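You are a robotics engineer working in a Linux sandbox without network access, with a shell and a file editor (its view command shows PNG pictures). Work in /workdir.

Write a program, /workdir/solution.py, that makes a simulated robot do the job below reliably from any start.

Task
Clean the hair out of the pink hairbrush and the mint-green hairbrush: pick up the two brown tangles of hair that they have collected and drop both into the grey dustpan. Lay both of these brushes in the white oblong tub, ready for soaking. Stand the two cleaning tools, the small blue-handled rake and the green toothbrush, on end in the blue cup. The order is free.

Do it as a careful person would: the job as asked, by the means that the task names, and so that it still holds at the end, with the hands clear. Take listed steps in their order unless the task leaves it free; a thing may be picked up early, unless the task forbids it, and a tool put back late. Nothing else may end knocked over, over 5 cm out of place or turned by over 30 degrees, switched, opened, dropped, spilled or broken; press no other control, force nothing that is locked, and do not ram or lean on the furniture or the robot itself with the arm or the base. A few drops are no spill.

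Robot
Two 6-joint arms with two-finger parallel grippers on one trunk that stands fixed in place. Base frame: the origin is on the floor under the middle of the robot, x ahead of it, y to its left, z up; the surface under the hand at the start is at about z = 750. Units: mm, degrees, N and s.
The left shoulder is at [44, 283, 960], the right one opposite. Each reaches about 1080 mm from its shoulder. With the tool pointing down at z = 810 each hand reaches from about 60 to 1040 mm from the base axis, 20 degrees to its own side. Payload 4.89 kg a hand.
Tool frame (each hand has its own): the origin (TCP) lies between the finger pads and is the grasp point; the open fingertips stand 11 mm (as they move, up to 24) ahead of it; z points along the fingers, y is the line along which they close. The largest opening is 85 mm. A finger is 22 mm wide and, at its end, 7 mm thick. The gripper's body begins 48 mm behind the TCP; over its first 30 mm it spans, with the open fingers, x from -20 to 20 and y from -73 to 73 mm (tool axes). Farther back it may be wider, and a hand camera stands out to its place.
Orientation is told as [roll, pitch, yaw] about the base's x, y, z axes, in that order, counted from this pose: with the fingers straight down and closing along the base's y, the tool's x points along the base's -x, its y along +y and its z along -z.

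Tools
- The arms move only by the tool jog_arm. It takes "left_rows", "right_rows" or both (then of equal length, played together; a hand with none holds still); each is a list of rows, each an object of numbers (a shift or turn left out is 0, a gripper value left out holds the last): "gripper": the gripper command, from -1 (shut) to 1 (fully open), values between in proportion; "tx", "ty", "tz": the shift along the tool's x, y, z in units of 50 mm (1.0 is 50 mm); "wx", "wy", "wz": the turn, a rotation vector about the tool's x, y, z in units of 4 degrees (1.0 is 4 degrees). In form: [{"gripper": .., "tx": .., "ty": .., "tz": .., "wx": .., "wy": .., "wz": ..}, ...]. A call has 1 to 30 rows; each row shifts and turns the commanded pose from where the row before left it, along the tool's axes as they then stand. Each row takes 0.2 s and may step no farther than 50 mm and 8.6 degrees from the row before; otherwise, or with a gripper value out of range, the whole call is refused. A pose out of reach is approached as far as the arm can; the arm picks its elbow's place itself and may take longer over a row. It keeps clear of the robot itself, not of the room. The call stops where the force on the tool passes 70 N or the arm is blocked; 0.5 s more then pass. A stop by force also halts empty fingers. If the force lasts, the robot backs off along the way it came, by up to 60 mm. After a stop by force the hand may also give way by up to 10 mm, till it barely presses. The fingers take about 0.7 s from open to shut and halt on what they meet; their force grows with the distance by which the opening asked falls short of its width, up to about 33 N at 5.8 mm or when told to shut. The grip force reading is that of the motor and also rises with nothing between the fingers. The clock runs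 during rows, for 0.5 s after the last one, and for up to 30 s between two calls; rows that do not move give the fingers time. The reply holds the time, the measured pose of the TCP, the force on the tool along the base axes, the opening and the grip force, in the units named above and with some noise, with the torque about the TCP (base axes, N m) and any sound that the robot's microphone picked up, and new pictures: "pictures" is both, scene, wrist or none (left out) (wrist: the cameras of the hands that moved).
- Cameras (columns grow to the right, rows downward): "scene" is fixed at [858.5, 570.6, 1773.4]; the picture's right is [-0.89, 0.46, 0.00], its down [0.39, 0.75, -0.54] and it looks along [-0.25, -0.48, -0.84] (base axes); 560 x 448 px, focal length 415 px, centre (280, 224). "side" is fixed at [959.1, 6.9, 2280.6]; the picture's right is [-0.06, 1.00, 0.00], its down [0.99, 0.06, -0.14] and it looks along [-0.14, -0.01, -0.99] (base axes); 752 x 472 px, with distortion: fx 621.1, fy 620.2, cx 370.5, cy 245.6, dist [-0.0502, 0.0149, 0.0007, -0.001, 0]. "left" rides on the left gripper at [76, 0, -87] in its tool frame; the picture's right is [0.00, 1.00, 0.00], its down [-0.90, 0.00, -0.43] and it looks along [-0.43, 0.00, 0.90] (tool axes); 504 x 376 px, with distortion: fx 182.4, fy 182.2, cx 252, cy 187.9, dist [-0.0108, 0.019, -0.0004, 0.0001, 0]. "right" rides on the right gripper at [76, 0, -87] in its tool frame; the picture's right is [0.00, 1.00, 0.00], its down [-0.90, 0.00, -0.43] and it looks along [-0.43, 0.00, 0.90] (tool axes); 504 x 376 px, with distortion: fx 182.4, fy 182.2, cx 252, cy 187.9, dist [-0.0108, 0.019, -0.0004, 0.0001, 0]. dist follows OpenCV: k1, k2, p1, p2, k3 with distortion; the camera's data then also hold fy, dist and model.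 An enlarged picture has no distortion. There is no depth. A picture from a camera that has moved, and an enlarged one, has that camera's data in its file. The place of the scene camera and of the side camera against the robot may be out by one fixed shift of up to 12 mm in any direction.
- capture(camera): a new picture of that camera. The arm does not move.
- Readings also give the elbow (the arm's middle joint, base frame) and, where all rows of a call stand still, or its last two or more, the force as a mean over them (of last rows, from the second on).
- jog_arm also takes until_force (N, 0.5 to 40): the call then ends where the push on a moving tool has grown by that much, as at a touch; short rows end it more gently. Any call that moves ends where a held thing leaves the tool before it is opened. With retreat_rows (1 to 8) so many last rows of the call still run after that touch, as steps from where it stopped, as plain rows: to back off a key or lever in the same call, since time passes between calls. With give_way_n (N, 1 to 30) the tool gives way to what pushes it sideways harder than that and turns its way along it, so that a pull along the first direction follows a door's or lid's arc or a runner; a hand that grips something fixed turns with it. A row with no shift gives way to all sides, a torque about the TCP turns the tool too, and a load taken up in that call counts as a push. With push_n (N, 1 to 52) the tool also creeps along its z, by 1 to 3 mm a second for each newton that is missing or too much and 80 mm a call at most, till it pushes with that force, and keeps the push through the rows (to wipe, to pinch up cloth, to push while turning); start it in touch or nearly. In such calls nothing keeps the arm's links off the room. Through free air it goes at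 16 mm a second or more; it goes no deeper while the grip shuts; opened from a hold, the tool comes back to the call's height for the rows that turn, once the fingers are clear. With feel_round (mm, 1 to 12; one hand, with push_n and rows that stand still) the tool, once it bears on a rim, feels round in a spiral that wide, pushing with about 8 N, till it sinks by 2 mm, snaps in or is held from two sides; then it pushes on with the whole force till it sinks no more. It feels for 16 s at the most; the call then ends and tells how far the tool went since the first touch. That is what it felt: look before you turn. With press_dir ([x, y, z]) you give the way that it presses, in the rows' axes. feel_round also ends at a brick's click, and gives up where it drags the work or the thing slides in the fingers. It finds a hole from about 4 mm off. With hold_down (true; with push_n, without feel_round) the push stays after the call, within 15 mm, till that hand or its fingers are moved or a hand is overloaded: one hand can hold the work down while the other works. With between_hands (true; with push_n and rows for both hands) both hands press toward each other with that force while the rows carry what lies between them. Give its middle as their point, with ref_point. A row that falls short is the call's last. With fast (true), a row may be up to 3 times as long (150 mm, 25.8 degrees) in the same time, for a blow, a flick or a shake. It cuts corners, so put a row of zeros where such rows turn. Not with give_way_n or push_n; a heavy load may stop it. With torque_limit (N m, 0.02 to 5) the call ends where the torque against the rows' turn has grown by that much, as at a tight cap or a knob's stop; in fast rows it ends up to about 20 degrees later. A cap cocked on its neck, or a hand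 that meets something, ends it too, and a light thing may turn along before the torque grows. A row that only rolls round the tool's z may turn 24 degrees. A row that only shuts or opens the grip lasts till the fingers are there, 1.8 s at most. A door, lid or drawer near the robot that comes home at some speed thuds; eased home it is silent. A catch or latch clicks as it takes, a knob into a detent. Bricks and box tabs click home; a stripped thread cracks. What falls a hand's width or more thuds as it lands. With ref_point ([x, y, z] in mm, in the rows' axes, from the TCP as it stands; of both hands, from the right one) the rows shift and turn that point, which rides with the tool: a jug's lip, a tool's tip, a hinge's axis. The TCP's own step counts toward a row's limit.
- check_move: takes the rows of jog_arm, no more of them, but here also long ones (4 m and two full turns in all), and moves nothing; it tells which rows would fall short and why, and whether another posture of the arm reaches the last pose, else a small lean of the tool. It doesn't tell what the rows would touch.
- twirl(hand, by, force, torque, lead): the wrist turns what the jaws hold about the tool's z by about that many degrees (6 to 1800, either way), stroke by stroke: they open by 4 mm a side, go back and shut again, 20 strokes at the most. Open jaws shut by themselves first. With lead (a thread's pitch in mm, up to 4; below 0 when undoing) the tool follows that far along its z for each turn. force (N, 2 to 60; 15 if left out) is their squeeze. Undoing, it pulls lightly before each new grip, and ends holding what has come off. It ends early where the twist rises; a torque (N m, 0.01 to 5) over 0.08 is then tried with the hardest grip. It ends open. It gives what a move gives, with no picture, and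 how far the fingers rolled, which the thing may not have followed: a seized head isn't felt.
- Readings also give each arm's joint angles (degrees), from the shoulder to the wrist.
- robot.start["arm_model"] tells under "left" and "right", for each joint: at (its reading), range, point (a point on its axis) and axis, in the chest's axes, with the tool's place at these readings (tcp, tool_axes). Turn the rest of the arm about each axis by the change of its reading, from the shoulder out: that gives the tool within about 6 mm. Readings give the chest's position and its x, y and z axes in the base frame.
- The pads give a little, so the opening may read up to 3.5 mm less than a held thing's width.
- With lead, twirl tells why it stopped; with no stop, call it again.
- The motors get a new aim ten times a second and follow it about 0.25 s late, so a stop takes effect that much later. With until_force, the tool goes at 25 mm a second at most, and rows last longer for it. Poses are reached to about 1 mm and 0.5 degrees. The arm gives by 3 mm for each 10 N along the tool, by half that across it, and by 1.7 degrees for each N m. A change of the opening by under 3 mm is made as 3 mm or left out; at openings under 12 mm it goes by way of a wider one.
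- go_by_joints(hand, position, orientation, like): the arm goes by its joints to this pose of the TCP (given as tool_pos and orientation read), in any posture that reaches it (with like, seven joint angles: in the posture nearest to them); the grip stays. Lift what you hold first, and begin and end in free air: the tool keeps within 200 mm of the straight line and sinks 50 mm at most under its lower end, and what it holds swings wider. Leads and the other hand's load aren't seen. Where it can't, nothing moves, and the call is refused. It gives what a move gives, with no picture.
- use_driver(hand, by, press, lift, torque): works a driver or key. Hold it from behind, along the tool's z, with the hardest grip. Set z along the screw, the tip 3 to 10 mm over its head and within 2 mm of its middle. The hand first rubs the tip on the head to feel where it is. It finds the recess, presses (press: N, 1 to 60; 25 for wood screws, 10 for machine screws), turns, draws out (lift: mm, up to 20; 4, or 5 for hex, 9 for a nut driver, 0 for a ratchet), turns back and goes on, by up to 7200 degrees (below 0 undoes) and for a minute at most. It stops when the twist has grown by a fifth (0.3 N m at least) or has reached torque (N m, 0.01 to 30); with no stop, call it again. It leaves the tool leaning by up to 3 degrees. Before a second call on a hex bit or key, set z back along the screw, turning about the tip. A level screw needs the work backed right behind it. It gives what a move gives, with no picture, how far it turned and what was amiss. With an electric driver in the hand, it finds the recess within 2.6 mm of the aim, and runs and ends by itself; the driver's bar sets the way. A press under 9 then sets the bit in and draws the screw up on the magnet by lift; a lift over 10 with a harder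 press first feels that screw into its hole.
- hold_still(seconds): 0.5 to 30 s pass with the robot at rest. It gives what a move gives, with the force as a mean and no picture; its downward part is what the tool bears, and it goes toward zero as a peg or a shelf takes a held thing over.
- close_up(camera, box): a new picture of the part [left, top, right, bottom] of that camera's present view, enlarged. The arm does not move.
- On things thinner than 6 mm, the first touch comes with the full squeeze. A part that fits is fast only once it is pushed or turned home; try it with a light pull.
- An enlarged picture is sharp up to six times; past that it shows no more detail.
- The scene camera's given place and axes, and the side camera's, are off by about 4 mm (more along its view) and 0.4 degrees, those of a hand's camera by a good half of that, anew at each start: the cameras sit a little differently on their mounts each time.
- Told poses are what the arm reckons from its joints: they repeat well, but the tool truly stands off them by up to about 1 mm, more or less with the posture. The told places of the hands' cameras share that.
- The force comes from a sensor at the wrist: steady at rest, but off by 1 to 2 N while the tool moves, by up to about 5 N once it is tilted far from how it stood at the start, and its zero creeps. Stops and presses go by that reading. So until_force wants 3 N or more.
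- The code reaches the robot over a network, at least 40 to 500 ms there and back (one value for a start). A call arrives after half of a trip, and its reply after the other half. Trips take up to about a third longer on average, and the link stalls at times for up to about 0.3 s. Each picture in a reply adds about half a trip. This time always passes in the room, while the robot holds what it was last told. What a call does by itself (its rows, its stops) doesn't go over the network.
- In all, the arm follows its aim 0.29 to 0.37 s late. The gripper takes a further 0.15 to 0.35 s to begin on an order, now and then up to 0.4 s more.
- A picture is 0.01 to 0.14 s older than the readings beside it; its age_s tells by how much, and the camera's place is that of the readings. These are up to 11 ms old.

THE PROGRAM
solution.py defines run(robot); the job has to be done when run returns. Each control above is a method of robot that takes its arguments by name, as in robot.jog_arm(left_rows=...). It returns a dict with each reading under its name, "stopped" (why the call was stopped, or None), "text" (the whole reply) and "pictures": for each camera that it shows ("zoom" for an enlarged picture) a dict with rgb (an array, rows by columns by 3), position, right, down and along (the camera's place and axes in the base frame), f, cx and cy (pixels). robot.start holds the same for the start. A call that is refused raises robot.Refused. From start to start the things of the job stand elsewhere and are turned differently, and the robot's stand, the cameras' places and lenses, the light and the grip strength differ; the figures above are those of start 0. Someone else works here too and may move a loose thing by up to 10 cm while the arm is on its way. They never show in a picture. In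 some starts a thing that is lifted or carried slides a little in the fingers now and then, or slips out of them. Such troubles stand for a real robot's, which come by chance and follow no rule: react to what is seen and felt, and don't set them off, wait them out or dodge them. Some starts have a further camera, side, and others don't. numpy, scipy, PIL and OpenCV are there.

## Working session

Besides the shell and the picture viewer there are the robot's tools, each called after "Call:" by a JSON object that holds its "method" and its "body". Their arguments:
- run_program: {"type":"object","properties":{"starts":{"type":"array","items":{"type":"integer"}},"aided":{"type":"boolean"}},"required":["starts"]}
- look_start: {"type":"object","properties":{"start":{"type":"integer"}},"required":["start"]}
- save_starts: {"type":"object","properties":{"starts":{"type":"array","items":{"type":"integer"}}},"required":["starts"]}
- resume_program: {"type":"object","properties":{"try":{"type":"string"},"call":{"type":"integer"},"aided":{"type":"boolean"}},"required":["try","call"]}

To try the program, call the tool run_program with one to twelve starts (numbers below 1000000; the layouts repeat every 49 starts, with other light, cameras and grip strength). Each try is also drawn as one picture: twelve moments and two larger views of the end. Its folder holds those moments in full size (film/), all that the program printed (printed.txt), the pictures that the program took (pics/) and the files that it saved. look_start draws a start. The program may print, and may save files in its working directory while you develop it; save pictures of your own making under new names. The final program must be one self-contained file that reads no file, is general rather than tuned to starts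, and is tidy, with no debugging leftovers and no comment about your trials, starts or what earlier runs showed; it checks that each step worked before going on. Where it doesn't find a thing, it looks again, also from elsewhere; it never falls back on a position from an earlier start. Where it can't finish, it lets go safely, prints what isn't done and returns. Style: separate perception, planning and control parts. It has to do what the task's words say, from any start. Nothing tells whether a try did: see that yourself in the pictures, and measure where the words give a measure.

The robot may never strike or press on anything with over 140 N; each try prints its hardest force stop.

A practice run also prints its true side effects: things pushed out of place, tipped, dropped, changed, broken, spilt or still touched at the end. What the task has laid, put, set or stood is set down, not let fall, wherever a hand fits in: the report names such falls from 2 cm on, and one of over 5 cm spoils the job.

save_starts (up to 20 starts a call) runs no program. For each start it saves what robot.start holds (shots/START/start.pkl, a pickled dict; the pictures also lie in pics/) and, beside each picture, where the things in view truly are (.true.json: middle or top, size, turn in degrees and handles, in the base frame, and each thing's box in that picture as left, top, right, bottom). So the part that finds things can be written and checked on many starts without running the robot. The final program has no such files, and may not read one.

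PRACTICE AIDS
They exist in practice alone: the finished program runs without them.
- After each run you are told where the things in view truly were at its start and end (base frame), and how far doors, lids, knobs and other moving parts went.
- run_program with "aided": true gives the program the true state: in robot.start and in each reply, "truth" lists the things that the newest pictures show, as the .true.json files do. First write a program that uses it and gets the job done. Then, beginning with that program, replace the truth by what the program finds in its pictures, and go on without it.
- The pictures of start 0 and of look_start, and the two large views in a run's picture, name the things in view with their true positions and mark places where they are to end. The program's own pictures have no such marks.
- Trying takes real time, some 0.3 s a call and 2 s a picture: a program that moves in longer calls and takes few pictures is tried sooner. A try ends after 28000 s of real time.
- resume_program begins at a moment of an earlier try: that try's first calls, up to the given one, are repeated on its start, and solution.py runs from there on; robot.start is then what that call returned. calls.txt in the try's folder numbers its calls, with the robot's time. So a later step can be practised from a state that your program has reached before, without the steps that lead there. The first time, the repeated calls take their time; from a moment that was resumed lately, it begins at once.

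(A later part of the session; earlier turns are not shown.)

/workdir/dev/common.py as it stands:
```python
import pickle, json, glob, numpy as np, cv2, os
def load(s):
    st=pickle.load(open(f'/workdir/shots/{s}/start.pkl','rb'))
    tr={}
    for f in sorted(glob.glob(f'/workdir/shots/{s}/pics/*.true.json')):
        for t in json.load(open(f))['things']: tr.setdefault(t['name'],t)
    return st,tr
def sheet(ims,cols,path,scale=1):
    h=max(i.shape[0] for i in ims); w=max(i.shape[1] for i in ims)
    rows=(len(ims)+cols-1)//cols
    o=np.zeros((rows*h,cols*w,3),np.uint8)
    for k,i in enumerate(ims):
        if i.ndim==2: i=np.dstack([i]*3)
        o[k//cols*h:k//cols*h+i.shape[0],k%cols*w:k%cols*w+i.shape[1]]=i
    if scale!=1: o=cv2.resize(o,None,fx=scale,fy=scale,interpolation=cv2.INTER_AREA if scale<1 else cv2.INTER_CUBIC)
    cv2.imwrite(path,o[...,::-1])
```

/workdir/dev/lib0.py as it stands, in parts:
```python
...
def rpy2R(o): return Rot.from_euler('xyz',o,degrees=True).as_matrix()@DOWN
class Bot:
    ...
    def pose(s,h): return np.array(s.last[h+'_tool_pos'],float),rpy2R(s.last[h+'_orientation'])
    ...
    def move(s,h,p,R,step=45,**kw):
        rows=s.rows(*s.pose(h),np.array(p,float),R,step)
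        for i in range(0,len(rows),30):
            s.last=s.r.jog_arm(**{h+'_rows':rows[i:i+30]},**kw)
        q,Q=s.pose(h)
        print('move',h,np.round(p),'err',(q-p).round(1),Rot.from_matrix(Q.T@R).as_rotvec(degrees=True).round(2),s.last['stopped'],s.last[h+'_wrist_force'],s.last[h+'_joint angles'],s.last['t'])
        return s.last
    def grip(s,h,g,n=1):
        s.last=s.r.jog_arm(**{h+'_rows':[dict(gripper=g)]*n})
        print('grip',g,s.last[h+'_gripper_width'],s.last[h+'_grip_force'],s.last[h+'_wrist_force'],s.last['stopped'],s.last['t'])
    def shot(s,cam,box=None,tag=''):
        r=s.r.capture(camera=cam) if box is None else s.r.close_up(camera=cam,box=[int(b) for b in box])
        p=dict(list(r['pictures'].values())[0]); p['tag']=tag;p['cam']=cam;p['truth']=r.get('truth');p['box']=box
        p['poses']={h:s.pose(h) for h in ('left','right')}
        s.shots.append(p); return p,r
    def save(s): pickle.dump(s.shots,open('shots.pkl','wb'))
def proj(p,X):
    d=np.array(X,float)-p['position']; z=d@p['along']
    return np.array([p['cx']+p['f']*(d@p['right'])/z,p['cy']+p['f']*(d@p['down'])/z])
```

View /workdir/viz/a.png

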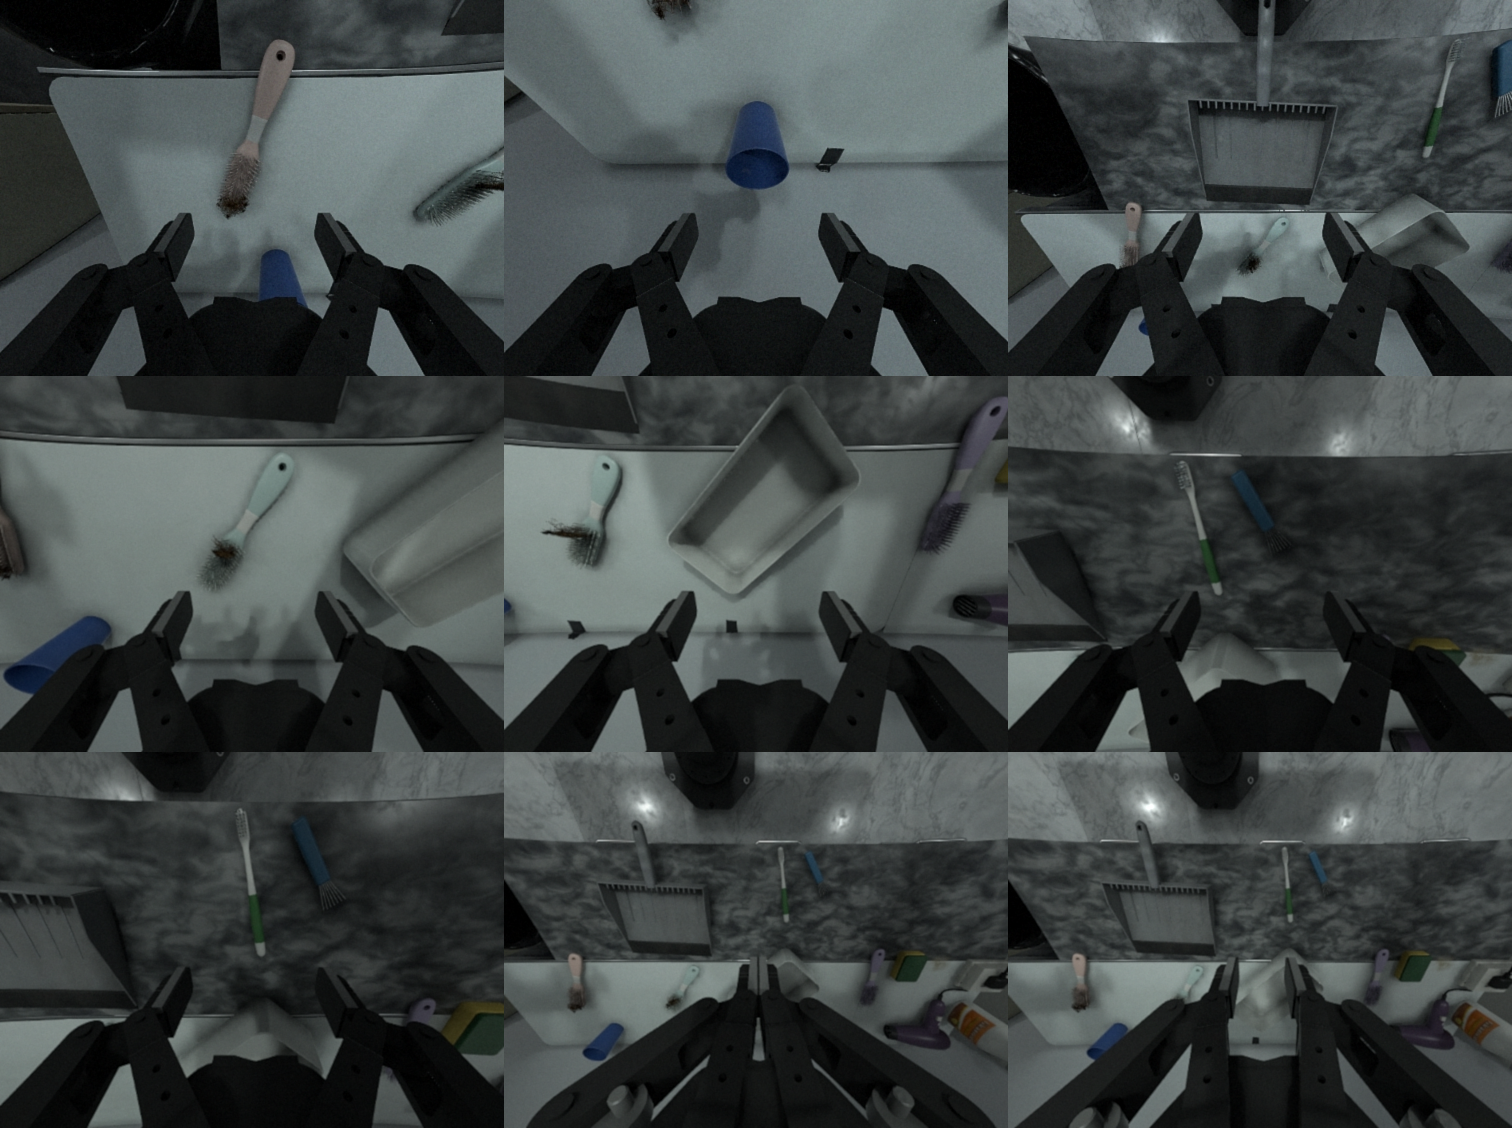

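View /workdir/viz/b.png

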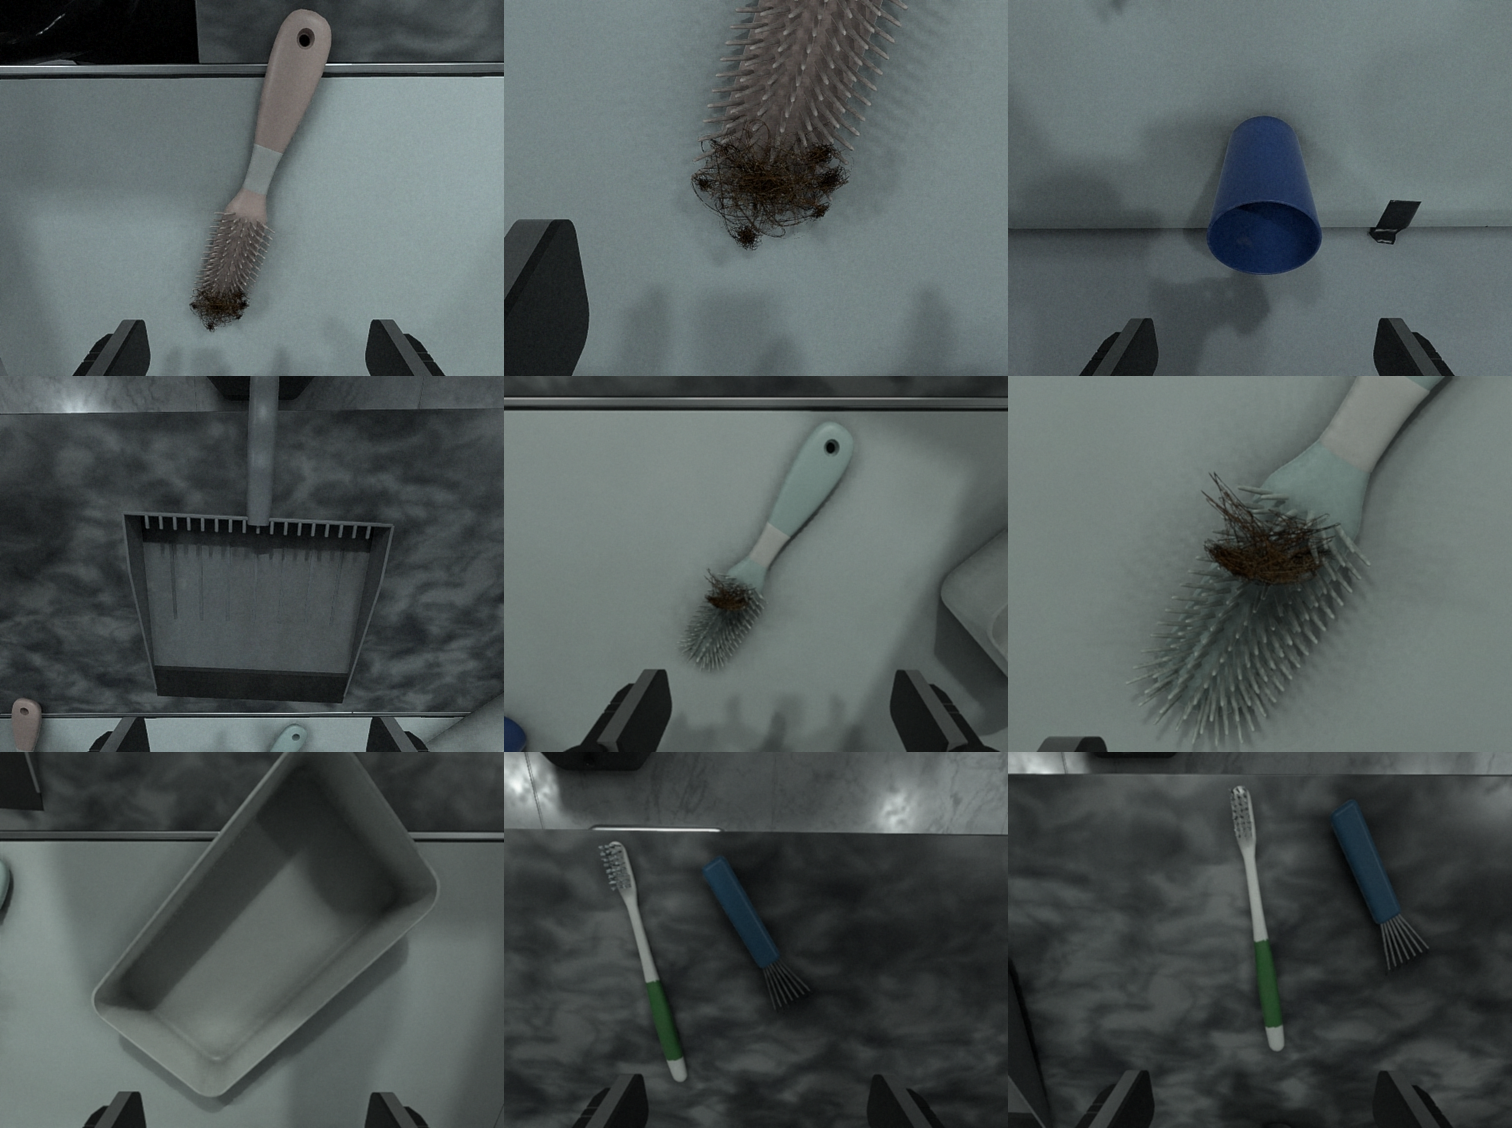

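```bash
cd /workdir; cat dev/lib0.py > solution.py; cat >> solution.py <<'E'
def tr(b,names,cam='side'):
    p,r=b.shot(cam); b.shots.pop()
    for t in r['truth']:
        if any(n in t['name'] for n in names): print('   ',t)
def zoomat(b,cam,X,k=45):
    p=b.r.start['pictures'][cam]; u=proj(p,X); b.shot(cam,[u[0]-k,u[1]-k*.7,u[0]+k,u[1]+k*.7])
def run(robot):
    b=Bot(robot)
    T={t['name']:t for t in robot.start['truth']}
    for h,n,bn,tip,tilt in [('right','round hair tangle','pink hairbrush',778,0),('right','long hair tangle','mint hairbrush',790,-10)]:
        c=np.array(T[n]['centre']); yaw=T[bn]['yaw']
        R=Rot.from_euler('y',tilt,degrees=True).as_matrix()@rpy2R([0,0,yaw])
        g=np.array([c[0],c[1],tip])-R[:,2]*24
        b.move(h,g+[0,0,70],R); b.grip(h,0.3)
        zoomat(b,'scene',c)
        b.move(h,g+[0,0,20],R); b.shot(h,[168,130,336,256])
        b.move(h,g,R,step=5,until_force=4); b.shot(h,[168,130,336,256]);zoomat(b,'scene',c)
        b.grip(h,-1); b.shot(h,[168,130,336,256]);zoomat(b,'scene',c)
        tr(b,[n,bn])
        b.move(h,g+[0,0,15],R,step=5);print(b.last['text']); tr(b,[n,bn])
        b.move(h,g+[0,0,90],R,step=15); b.shot(h,[168,130,336,256]);tr(b,[n,bn])
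        print(b.last[h+'_gripper_width'])
        d=np.array([585,-17+(30 if tilt else -30),790.])
        b.move(h,d+[0,0,100],R);b.move(h,d+[0,0,20 if tilt else 0],R);print(b.last[h+'_gripper_width'])
        b.grip(h,0.3);b.move(h,d+[0,0,130],R);b.shot(h,[100,0,404,220]);tr(b,[n,bn])
    b.save()
E
```

```text
(no output)
```

Call:
{"method": "run_program", "body": {"starts": [0], "aided": true}}

```text
start 0: the program ran to its end; ended at 39 s after 46 calls; force stops 0; side effects: none; picture: runs/004_start0/film.png
truly, at the start (base frame, mm): round hair tangle middle [908.0, -377.0, 781.0]; dustpan middle [547.0, -15.0, 782.0], turned -3.0 degrees; long hair tangle middle [874.0, -37.0, 794.0]; pink hairbrush middle [820.0, -348.0, 764.0], turned -19.0 degrees; soaking tub top [832.0, 279.0, 753.0], turned -45.0 degrees; mint hairbrush middle [852.0, -16.0, 764.0], turned -33.0 degrees; brush-cleaning rake middle [485.0, 385.0, 757.0], turned 32.0 degrees; plastic cup middle [1047.0, -305.0, 800.0], turned 63.0 degrees; old toothbrush middle [516.0, 304.0, 758.0], turned -171.0 degrees
truly, at the end (base frame, mm): round hair tangle middle [584.0, -49.0, 759.0]; dustpan middle [547.0, -15.0, 782.0], turned -3.0 degrees; long hair tangle middle [606.0, 11.0, 759.0]; pink hairbrush middle [820.0, -346.0, 764.0], turned -18.0 degrees; soaking tub top [832.0, 279.0, 753.0], turned -45.0 degrees; mint hairbrush middle [849.0, -19.0, 764.0], turned -35.0 degrees; brush-cleaning rake middle [485.0, 385.0, 757.0], turned 32.0 degrees; plastic cup middle [1047.0, -305.0, 800.0], turned 63.0 degrees; old toothbrush middle [516.0, 304.0, 758.0], turned -171.0 degrees; top right table drawer middle [606.0, -144.0, 619.0], slid to 0.0 (shut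 0.0, open 344.0); soaking tub middle [832.0, 279.0, 787.0], turned -45.0 degrees; centre table drawer middle [606.0, 295.0, 618.0], slid to 0.0 (shut 0.0, open 344.0)
truly, parts that move: top right table drawer slides from 0 (shut) to 344 (open) mm: 0 at the start, 0 to 0 on the way, 0 at the end; centre table drawer slides from 0 (shut) to 344 (open) mm: 0 at the start, 0 to 0 on the way, 0 at the end
ve right [870. -37. 829.] err [-0.2  0.8  0.6] [-0.1  -0.16 -0.11] None [-0.5, -0.3, -0.6] [17.6, 61.5, 0.0, 44.9, 115.9, 93.0, 50.4] 30.6
t: 30.6
left_tool_pos: [509.6, 233.4, 1145.1]
left_orientation: [-0.1, -0.1, -0.1]
left_wrist_force: [0.1, 0.4, -0.3]
left_moment: [-0.05, 0.01, -0.01]
left_gripper_width: 85.2
left_grip_force: 0.1
left_joint angles: [6.5, -3.3, 0.0, 92.9, 89.7, 89.9, 6.4]
left_elbow: [34.9, 416.0, 1384.1]
right_tool_pos: [869.6, -36.2, 829.2]
right_orientation: [5.4, -8.2, -33.5]
right_wrist_force: [-0.5, -0.3, -0.6]
right_moment: [0.05, -0.08, 0.0]
right_gripper_width: 0.8
right_grip_force: 32.9
right_joint angles: [17.6, 61.5, 0.0, 44.9, 115.9, 93.0, 50.4]
right_elbow: [414.0, -301.0, 1163.1]
right joints allow a turn about the tool's z of: [120.0, -220.0]
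chest position: [0.1, 0.0, 960.0]
chest axes: [[1.0, 0.0, 0.0], [0.0, 1.0, 0.0], [0.0, 0.0, 1.0]]
    {'name': 'long hair tangle', 'centre': [877.0, -39.0, 809.0], 'corners': [[888.0, -46.0, 813.0], [870.0, -32.0, 801.0], [867.0, -34.0, 800.0], [885.0, -49.0, 819.0]], 'top_z': 835.0}
    {'name': 'mint hairbrush', 'centre': [849.0, -19.0, 764.0], 'size': [224.0, 48.0, 29.0], 'yaw': -35.0, 'tilt': 0, 'foot_top_z': [750.0, 779.0]}
move right [870. -37. 904.] err [-0.2  0.3 -0.2] [-0.    0.23 -0.07] None [-0.4, -0.5, -0.7] [17.6, 58.1, 0.0, 40.7, 108.5, 93.2, 50.4] 32.6
    {'name': 'long hair tangle', 'centre': [877.0, -40.0, 884.0], 'corners': [[888.0, -47.0, 887.0], [870.0, -33.0, 875.0], [867.0, -34.0, 874.0], [886.0, -49.0, 893.0]], 'top_z': 909.0}
    {'name': 'mint hairbrush', 'centre': [849.0, -19.0, 764.0], 'size': [224.0, 48.0, 29.0], 'yaw': -35.0, 'tilt': 0, 'foot_top_z': [750.0, 779.0]}
0.8
move right [585.  13. 890.] err [-0.1 -1.9 -0.3] [-0.03  0.29  0.43] None [0.0, 0.0, -0.8] [29.9, 29.3, 0.0, 94.4, 132.6, 95.2, 62.1] 35.1
move right [585.  13. 810.] err [-0.6  0.6  0.7] [-0.19 -0.27 -0.02] None [-0.4, 0.1, 0.0] [30.0, 36.2, 0.0, 97.0, 141.6, 94.8, 62.7] 36.1
0.8
grip 0.3 55.6 0.0 [-0.1, -0.2, 0.0] None 37.8
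move right [585.  13. 920.] err [ 0.1 -0.6 -0.6] [ 0.21 -0.07 -0.01] None [0.5, -0.1, -0.9] [29.8, 27.3, 0.0, 92.6, 128.7, 94.8, 62.5] 39.0
    {'name': 'long hair tangle', 'centre': [606.0, 11.0, 759.0], 'corners': [[630.0, 15.0, 760.0], [589.0, 22.0, 761.0], [580.0, 15.0, 761.0], [625.0, 0.0, 763.0]], 'top_z': 764.0}
    {'name': 'mint hairbrush', 'centre': [849.0, -19.0, 764.0], 'size': [224.0, 48.0, 29.0], 'yaw': -35.0, 'tilt': 0, 'foot_top_z': [750.0, 779.0]}
```

```bash
cd /workdir; D=$(ls -d runs/* | tail -1); cat $D/printed.txt; cd dev; python3 -c "
from common import *
S=pickle.load(open('../$D/shots.pkl','rb'))
sheet([np.clip(s['rgb']*1.5,0,255).astype(np.uint8) for s in S],4,'../viz/a.png',0.85)
"
```

```text
move right [ 908. -377.  872.] err [0.  0.8 0.1] [-0.1 -0.3  0.1] None [-0.1, 0.4, 0.1] [-6.1, 56.8, 0.0, 44.7, 101.3, 90.0, 12.7] 2.9
grip 0.3 55.2 0.1 [-0.8, -0.2, 0.3] None 4.3
move right [ 908. -377.  822.] err [-0.1  0.3  0.5] [0.3 0.1 0.2] None [0.0, -0.2, -0.3] [-6.2, 58.7, 0.0, 48.6, 107.5, 89.7, 12.6] 5.7
move right [ 908. -377.  802.] err [ 0.1 -0.2  0.2] [-0.2  0.1 -0.3] None [-0.1, 0.1, 0.0] [-6.1, 59.9, 0.0, 49.2, 109.2, 90.2, 13.2] 7.4
grip -1 1.2 32.4 [-0.1, 0.2, 2.5] None 9.3
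    {'name': 'round hair tangle', 'centre': [909.0, -377.0, 788.0], 'corners': [[927.0, -383.0, 789.0], [894.0, -368.0, 789.0], [892.0, -371.0, 792.0], [925.0, -385.0, 792.0]], 'top_z': 799.0}
    {'name': 'pink hairbrush', 'centre': [820.0, -347.0, 765.0], 'size': [224.0, 48.0, 29.0], 'yaw': -18.0, 'tilt': 5, 'foot_top_z': [748.0, 781.0]}
move right [ 908. -377.  817.] err [-0.4 -0.3 -0.4] [-0.2  0.1  0.2] None [-0.4, 0.0, -0.2] [-6.1, 59.1, 0.0, 48.8, 107.9, 90.2, 12.7] 10.9
t: 10.9
left_tool_pos: [509.6, 233.4, 1145.1]
left_orientation: [-0.1, -0.1, -0.1]
left_wrist_force: [0.0, 0.6, -0.2]
left_moment: [-0.1, -0.01, 0.0]
left_gripper_width: 85.2
left_grip_force: 0.0
left_joint angles: [6.5, -3.3, 0.0, 92.9, 89.7, 89.9, 6.4]
left_elbow: [34.9, 416.0, 1384.1]
right_tool_pos: [907.6, -377.3, 816.6]
right_orientation: [-0.2, -0.1, -18.8]
right_wrist_force: [-0.4, 0.0, -0.2]
right_moment: [0.01, -0.07, -0.02]
right_gripper_width: 1.2
right_grip_force: 32.9
right_joint angles: [-6.1, 59.1, 0.0, 48.8, 107.9, 90.2, 12.7]
right_elbow: [423.0, -452.2, 1177.9]
right joints allow a turn about the tool's z of: [160.0, -180.0]
chest position: [0.1, 0.0, 960.0]
chest axes: [[1.0, 0.0, 0.0], [0.0, 1.0, 0.0], [0.0, 0.0, 1.0]]
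    {'name': 'round hair tangle', 'centre': [909.0, -377.0, 802.0], 'corners': [[926.0, -383.0, 803.0], [893.0, -368.0, 803.0], [892.0, -371.0, 805.0], [925.0, -385.0, 806.0]], 'top_z': 812.0}
    {'name': 'pink hairbrush', 'centre': [820.0, -346.0, 764.0], 'size': [224.0, 48.0, 29.0], 'yaw': -18.0, 'tilt': 0, 'foot_top_z': [750.0, 779.0]}
move right [ 908. -377.  892.] err [ 0.7  0.  -0.3] [-0.1 -0.3 -0.4] None [-0.3, -0.2, -0.1] [-6.2, 56.2, 0.0, 42.8, 98.8, 90.0, 13.2] 12.9
    {'name': 'round hair tangle', 'centre': [910.0, -377.0, 877.0], 'corners': [[928.0, -383.0, 878.0], [895.0, -368.0, 878.0], [893.0, -370.0, 881.0], [926.0, -385.0, 881.0]], 'top_z': 888.0}
    {'name': 'pink hairbrush', 'centre': [820.0, -346.0, 764.0], 'size': [224.0, 48.0, 29.0], 'yaw': -18.0, 'tilt': 0, 'foot_top_z': [750.0, 779.0]}
1.2
move right [585. -47. 890.] err [-1.9 -1.3 -0.4] [0.3 0.3 0.1] None [-0.5, 0.0, -0.8] [23.3, 27.0, 0.0, 95.0, 122.4, 90.0, 42.2] 16.0
move right [585. -47. 790.] err [-0.2 -0.9 -0.2] [ 0.1 -0.2  0.1] None [-0.1, -0.3, 0.2] [23.3, 35.7, 0.0, 98.4, 134.0, 89.8, 42.1] 17.3
1.2
grip 0.3 55.6 0.1 [-0.6, -0.1, 0.2] None 19.3
move right [585. -47. 920.] err [ 0.3  0.7 -0.1] [-0.1  0.   0.1] None [0.0, 0.2, -0.3] [23.5, 25.6, 0.0, 92.0, 117.5, 90.1, 42.3] 20.6
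    {'name': 'round hair tangle', 'centre': [584.0, -49.0, 759.0], 'corners': [[600.0, -54.0, 758.0], [589.0, -34.0, 755.0], [569.0, -36.0, 760.0], [574.0, -67.0, 756.0]], 'top_z': 765.0}
    {'name': 'pink hairbrush', 'centre': [820.0, -346.0, 764.0], 'size': [224.0, 48.0, 29.0], 'yaw': -18.0, 'tilt': 0, 'foot_top_z': [750.0, 779.0]}
move right [870. -37. 884.] err [-0.4 -0.5  0.1] [-0.2   0.13 -0.08] None [-0.3, 0.1, -0.1] [17.6, 58.9, 0.0, 41.9, 110.2, 93.3, 50.4] 22.9
grip 0.3 55.6 0.0 [-0.1, -0.1, -0.2] None 23.7
move right [870. -37. 834.] err [0.5 0.5 0.5] [-0.19 -0.17 -0.01] None [0.1, 0.0, 0.2] [17.5, 61.4, 0.0, 44.4, 115.1, 93.0, 50.4] 24.9
move right [870. -37. 814.] err [ 0.3 -0.3 -0.2] [ 0.4  -0.16 -0.11] None [-0.1, 0.0, 0.1] [17.4, 62.2, 0.0, 46.1, 118.1, 92.6, 50.3] 26.7
grip -1 0.8 32.5 [0.2, 0.2, -0.2] None 28.8
    {'name': 'long hair tangle', 'centre': [878.0, -40.0, 794.0], 'corners': [[888.0, -47.0, 797.0], [877.0, -29.0, 779.0], [868.0, -34.0, 792.0], [881.0, -50.0, 813.0]], 'top_z': 819.0}
    {'name': 'mint hairbrush', 'centre': [851.0, -17.0, 765.0], 'size': [224.0, 48.0, 29.0], 'yaw': -33.0, 'tilt': 4, 'foot_top_z': [748.0, 781.0]}
move right [870. -37. 829.] err [-0.2  0.8  0.6] [-0.1  -0.16 -0.11] None [-0.5, -0.3, -0.6] [17.6, 61.5, 0.0, 44.9, 115.9, 93.0, 50.4] 30.6
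t: 30.6
left_tool_pos: [509.6, 233.4, 1145.1]
left_orientation: [-0.1, -0.1, -0.1]
left_wrist_force: [0.1, 0.4, -0.3]
left_moment: [-0.05, 0.01, -0.01]
left_gripper_width: 85.2
left_grip_force: 0.1
left_joint angles: [6.5, -3.3, 0.0, 92.9, 89.7, 89.9, 6.4]
left_elbow: [34.9, 416.0, 1384.1]
right_tool_pos: [869.6, -36.2, 829.2]
right_orientation: [5.4, -8.2, -33.5]
right_wrist_force: [-0.5, -0.3, -0.6]
right_moment: [0.05, -0.08, 0.0]
right_gripper_width: 0.8
right_grip_force: 32.9
right_joint angles: [17.6, 61.5, 0.0, 44.9, 115.9, 93.0, 50.4]
right_elbow: [414.0, -301.0, 1163.1]
right joints allow a turn about the tool's z of: [120.0, -220.0]
chest position: [0.1, 0.0, 960.0]
chest axes: [[1.0, 0.0, 0.0], [0.0, 1.0, 0.0], [0.0, 0.0, 1.0]]
    {'name': 'long hair tangle', 'centre': [877.0, -39.0, 809.0], 'corners': [[888.0, -46.0, 813.0], [870.0, -32.0, 801.0], [867.0, -34.0, 800.0], [885.0, -49.0, 819.0]], 'top_z': 835.0}
    {'name': 'mint hairbrush', 'centre': [849.0, -19.0, 764.0], 'size': [224.0, 48.0, 29.0], 'yaw': -35.0, 'tilt': 0, 'foot_top_z': [750.0, 779.0]}
move right [870. -37. 904.] err [-0.2  0.3 -0.2] [-0.    0.23 -0.07] None [-0.4, -0.5, -0.7] [17.6, 58.1, 0.0, 40.7, 108.5, 93.2, 50.4] 32.6
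    {'name': 'long hair tangle', 'centre': [877.0, -40.0, 884.0], 'corners': [[888.0, -47.0, 887.0], [870.0, -33.0, 875.0], [867.0, -34.0, 874.0], [886.0, -49.0, 893.0]], 'top_z': 909.0}
    {'name': 'mint hairbrush', 'centre': [849.0, -19.0, 764.0], 'size': [224.0, 48.0, 29.0], 'yaw': -35.0, 'tilt': 0, 'foot_top_z': [750.0, 779.0]}
0.8
move right [585.  13. 890.] err [-0.1 -1.9 -0.3] [-0.03  0.29  0.43] None [0.0, 0.0, -0.8] [29.9, 29.3, 0.0, 94.4, 132.6, 95.2, 62.1] 35.1
move right [585.  13. 810.] err [-0.6  0.6  0.7] [-0.19 -0.27 -0.02] None [-0.4, 0.1, 0.0] [30.0, 36.2, 0.0, 97.0, 141.6, 94.8, 62.7] 36.1
0.8
grip 0.3 55.6 0.0 [-0.1, -0.2, 0.0] None 37.8
move right [585.  13. 920.] err [ 0.1 -0.6 -0.6] [ 0.21 -0.07 -0.01] None [0.5, -0.1, -0.9] [29.8, 27.3, 0.0, 92.6, 128.7, 94.8, 62.5] 39.0
    {'name': 'long hair tangle', 'centre': [606.0, 11.0, 759.0], 'corners': [[630.0, 15.0, 760.0], [589.0, 22.0, 761.0], [580.0, 15.0, 761.0], [625.0, 0.0, 763.0]], 'top_z': 764.0}
    {'name': 'mint hairbrush', 'centre': [849.0, -19.0, 764.0], 'size': [224.0, 48.0, 29.0], 'yaw': -35.0, 'tilt': 0, 'foot_top_z': [750.0, 779.0]}
```

View /workdir/viz/a.png

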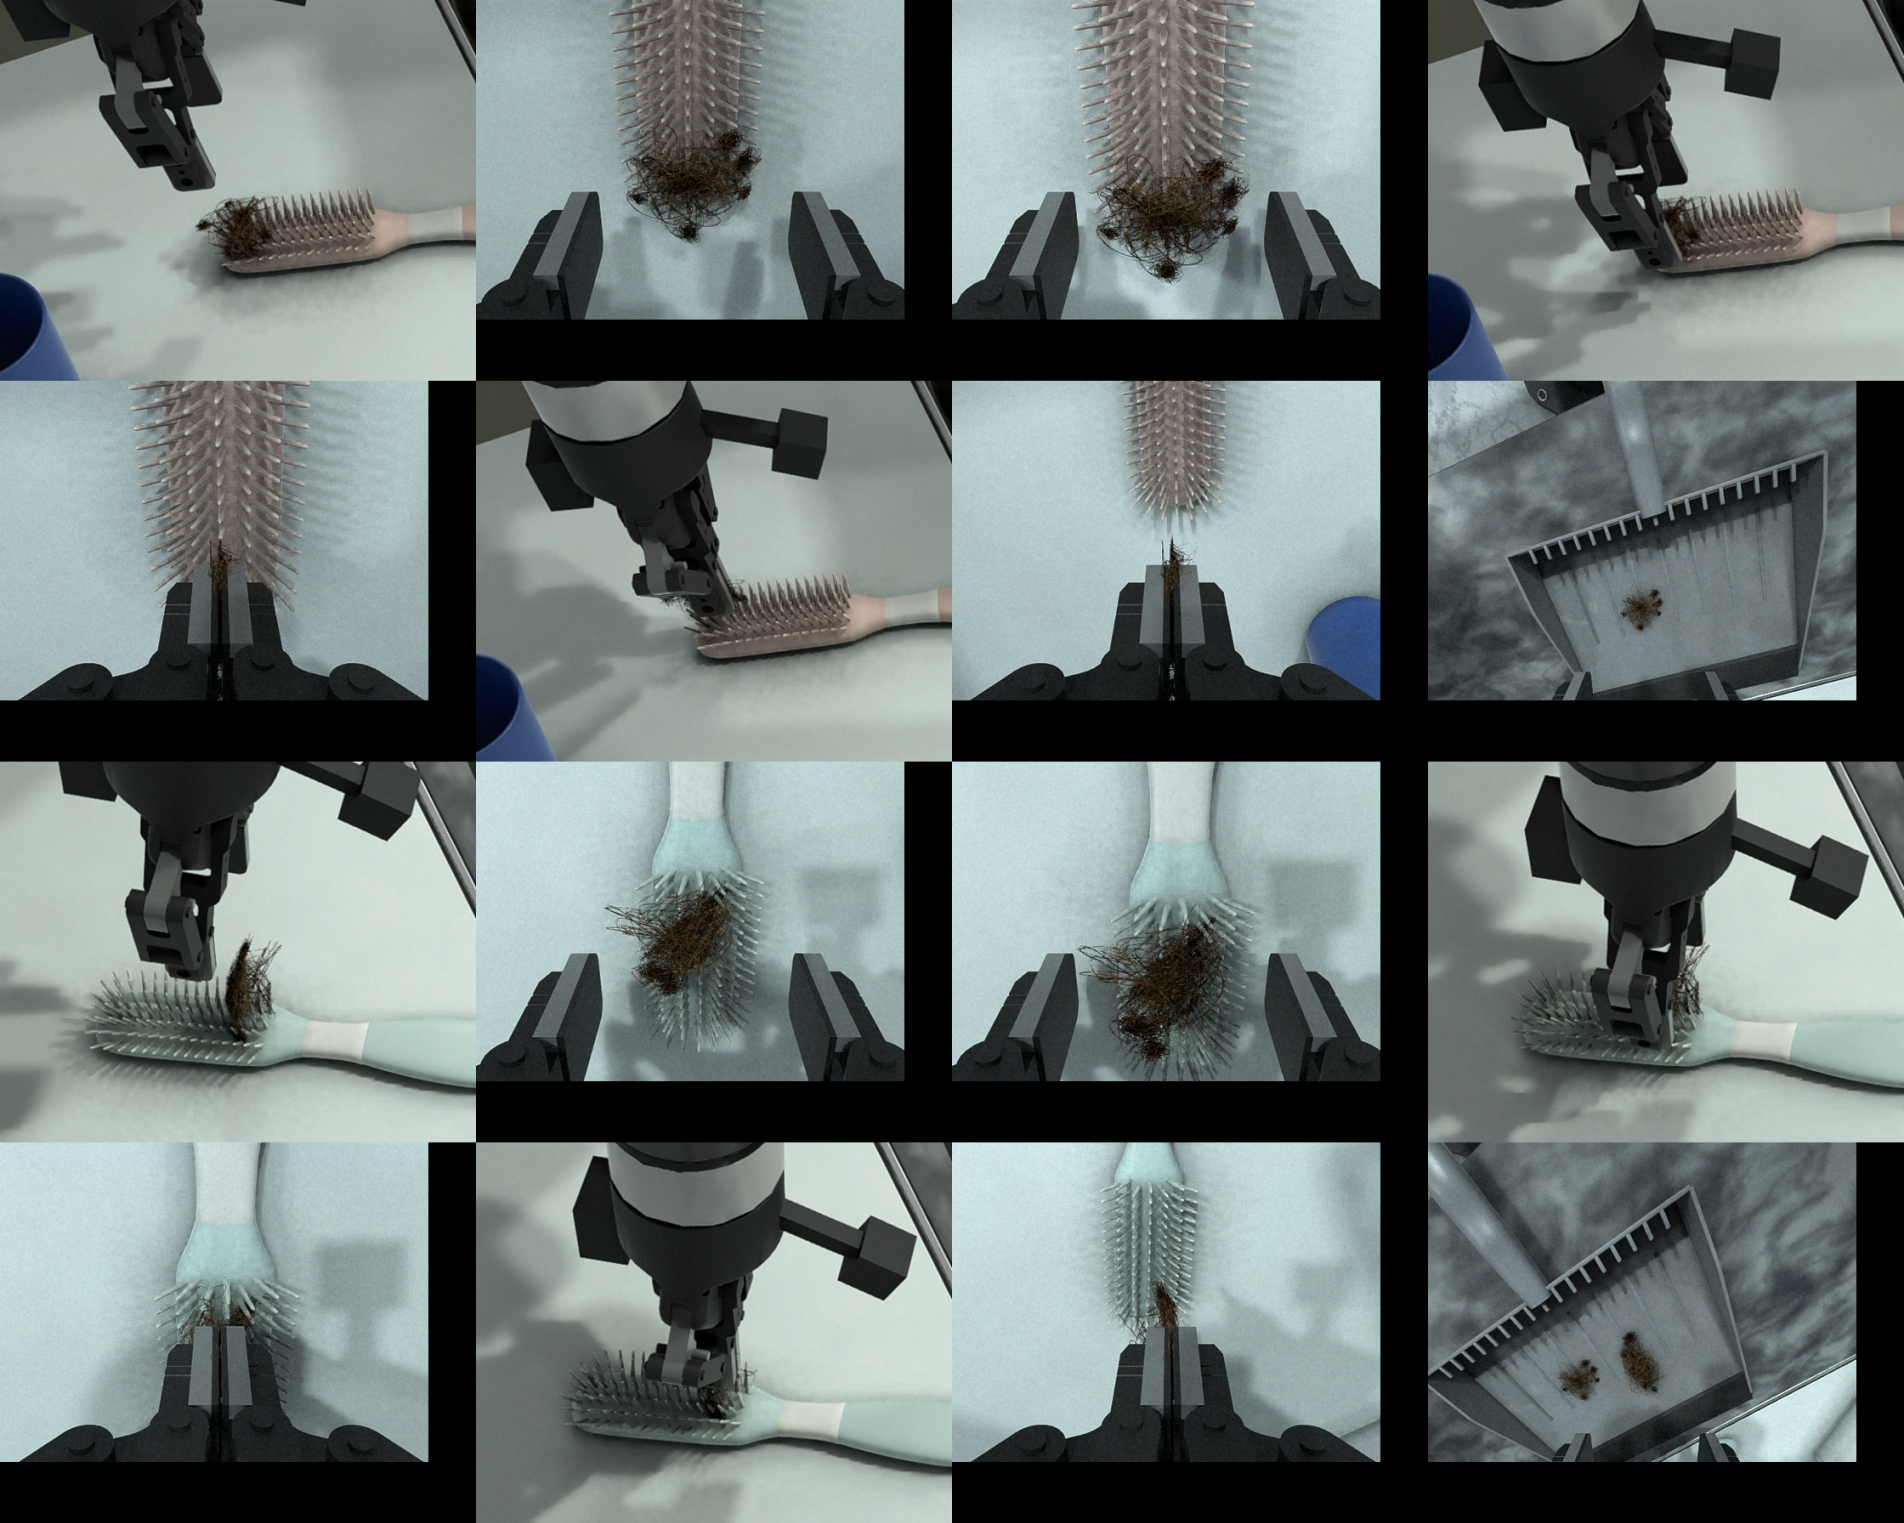

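```bash
cd /workdir; cat dev/lib0.py > solution.py; cat >> solution.py <<'E'
def both(b,goal):
    rows={h:b.rows(*b.pose(h),np.array(p,float),R) for h,(p,R) in goal.items()}
    n=max(map(len,rows.values()))
    b.last=b.r.jog_arm(**{h+'_rows':r+[{}]*(n-len(r)) for h,r in rows.items()})
def run(robot):
    b=Bot(robot); t=time.time()
    for x,tilt in[(516,0),(800,-13)]:
        R=rpy2R([0,tilt,0])
        both(b,dict(left=([x,300,1223],R),right=([x,-220,1223],R)));print(time.time()-t)
        for h in('left','right'): b.shot(h,[112,0,392,209],'survey')
        print(time.time()-t)
    b.save()
E
```

```text
(no output)
```

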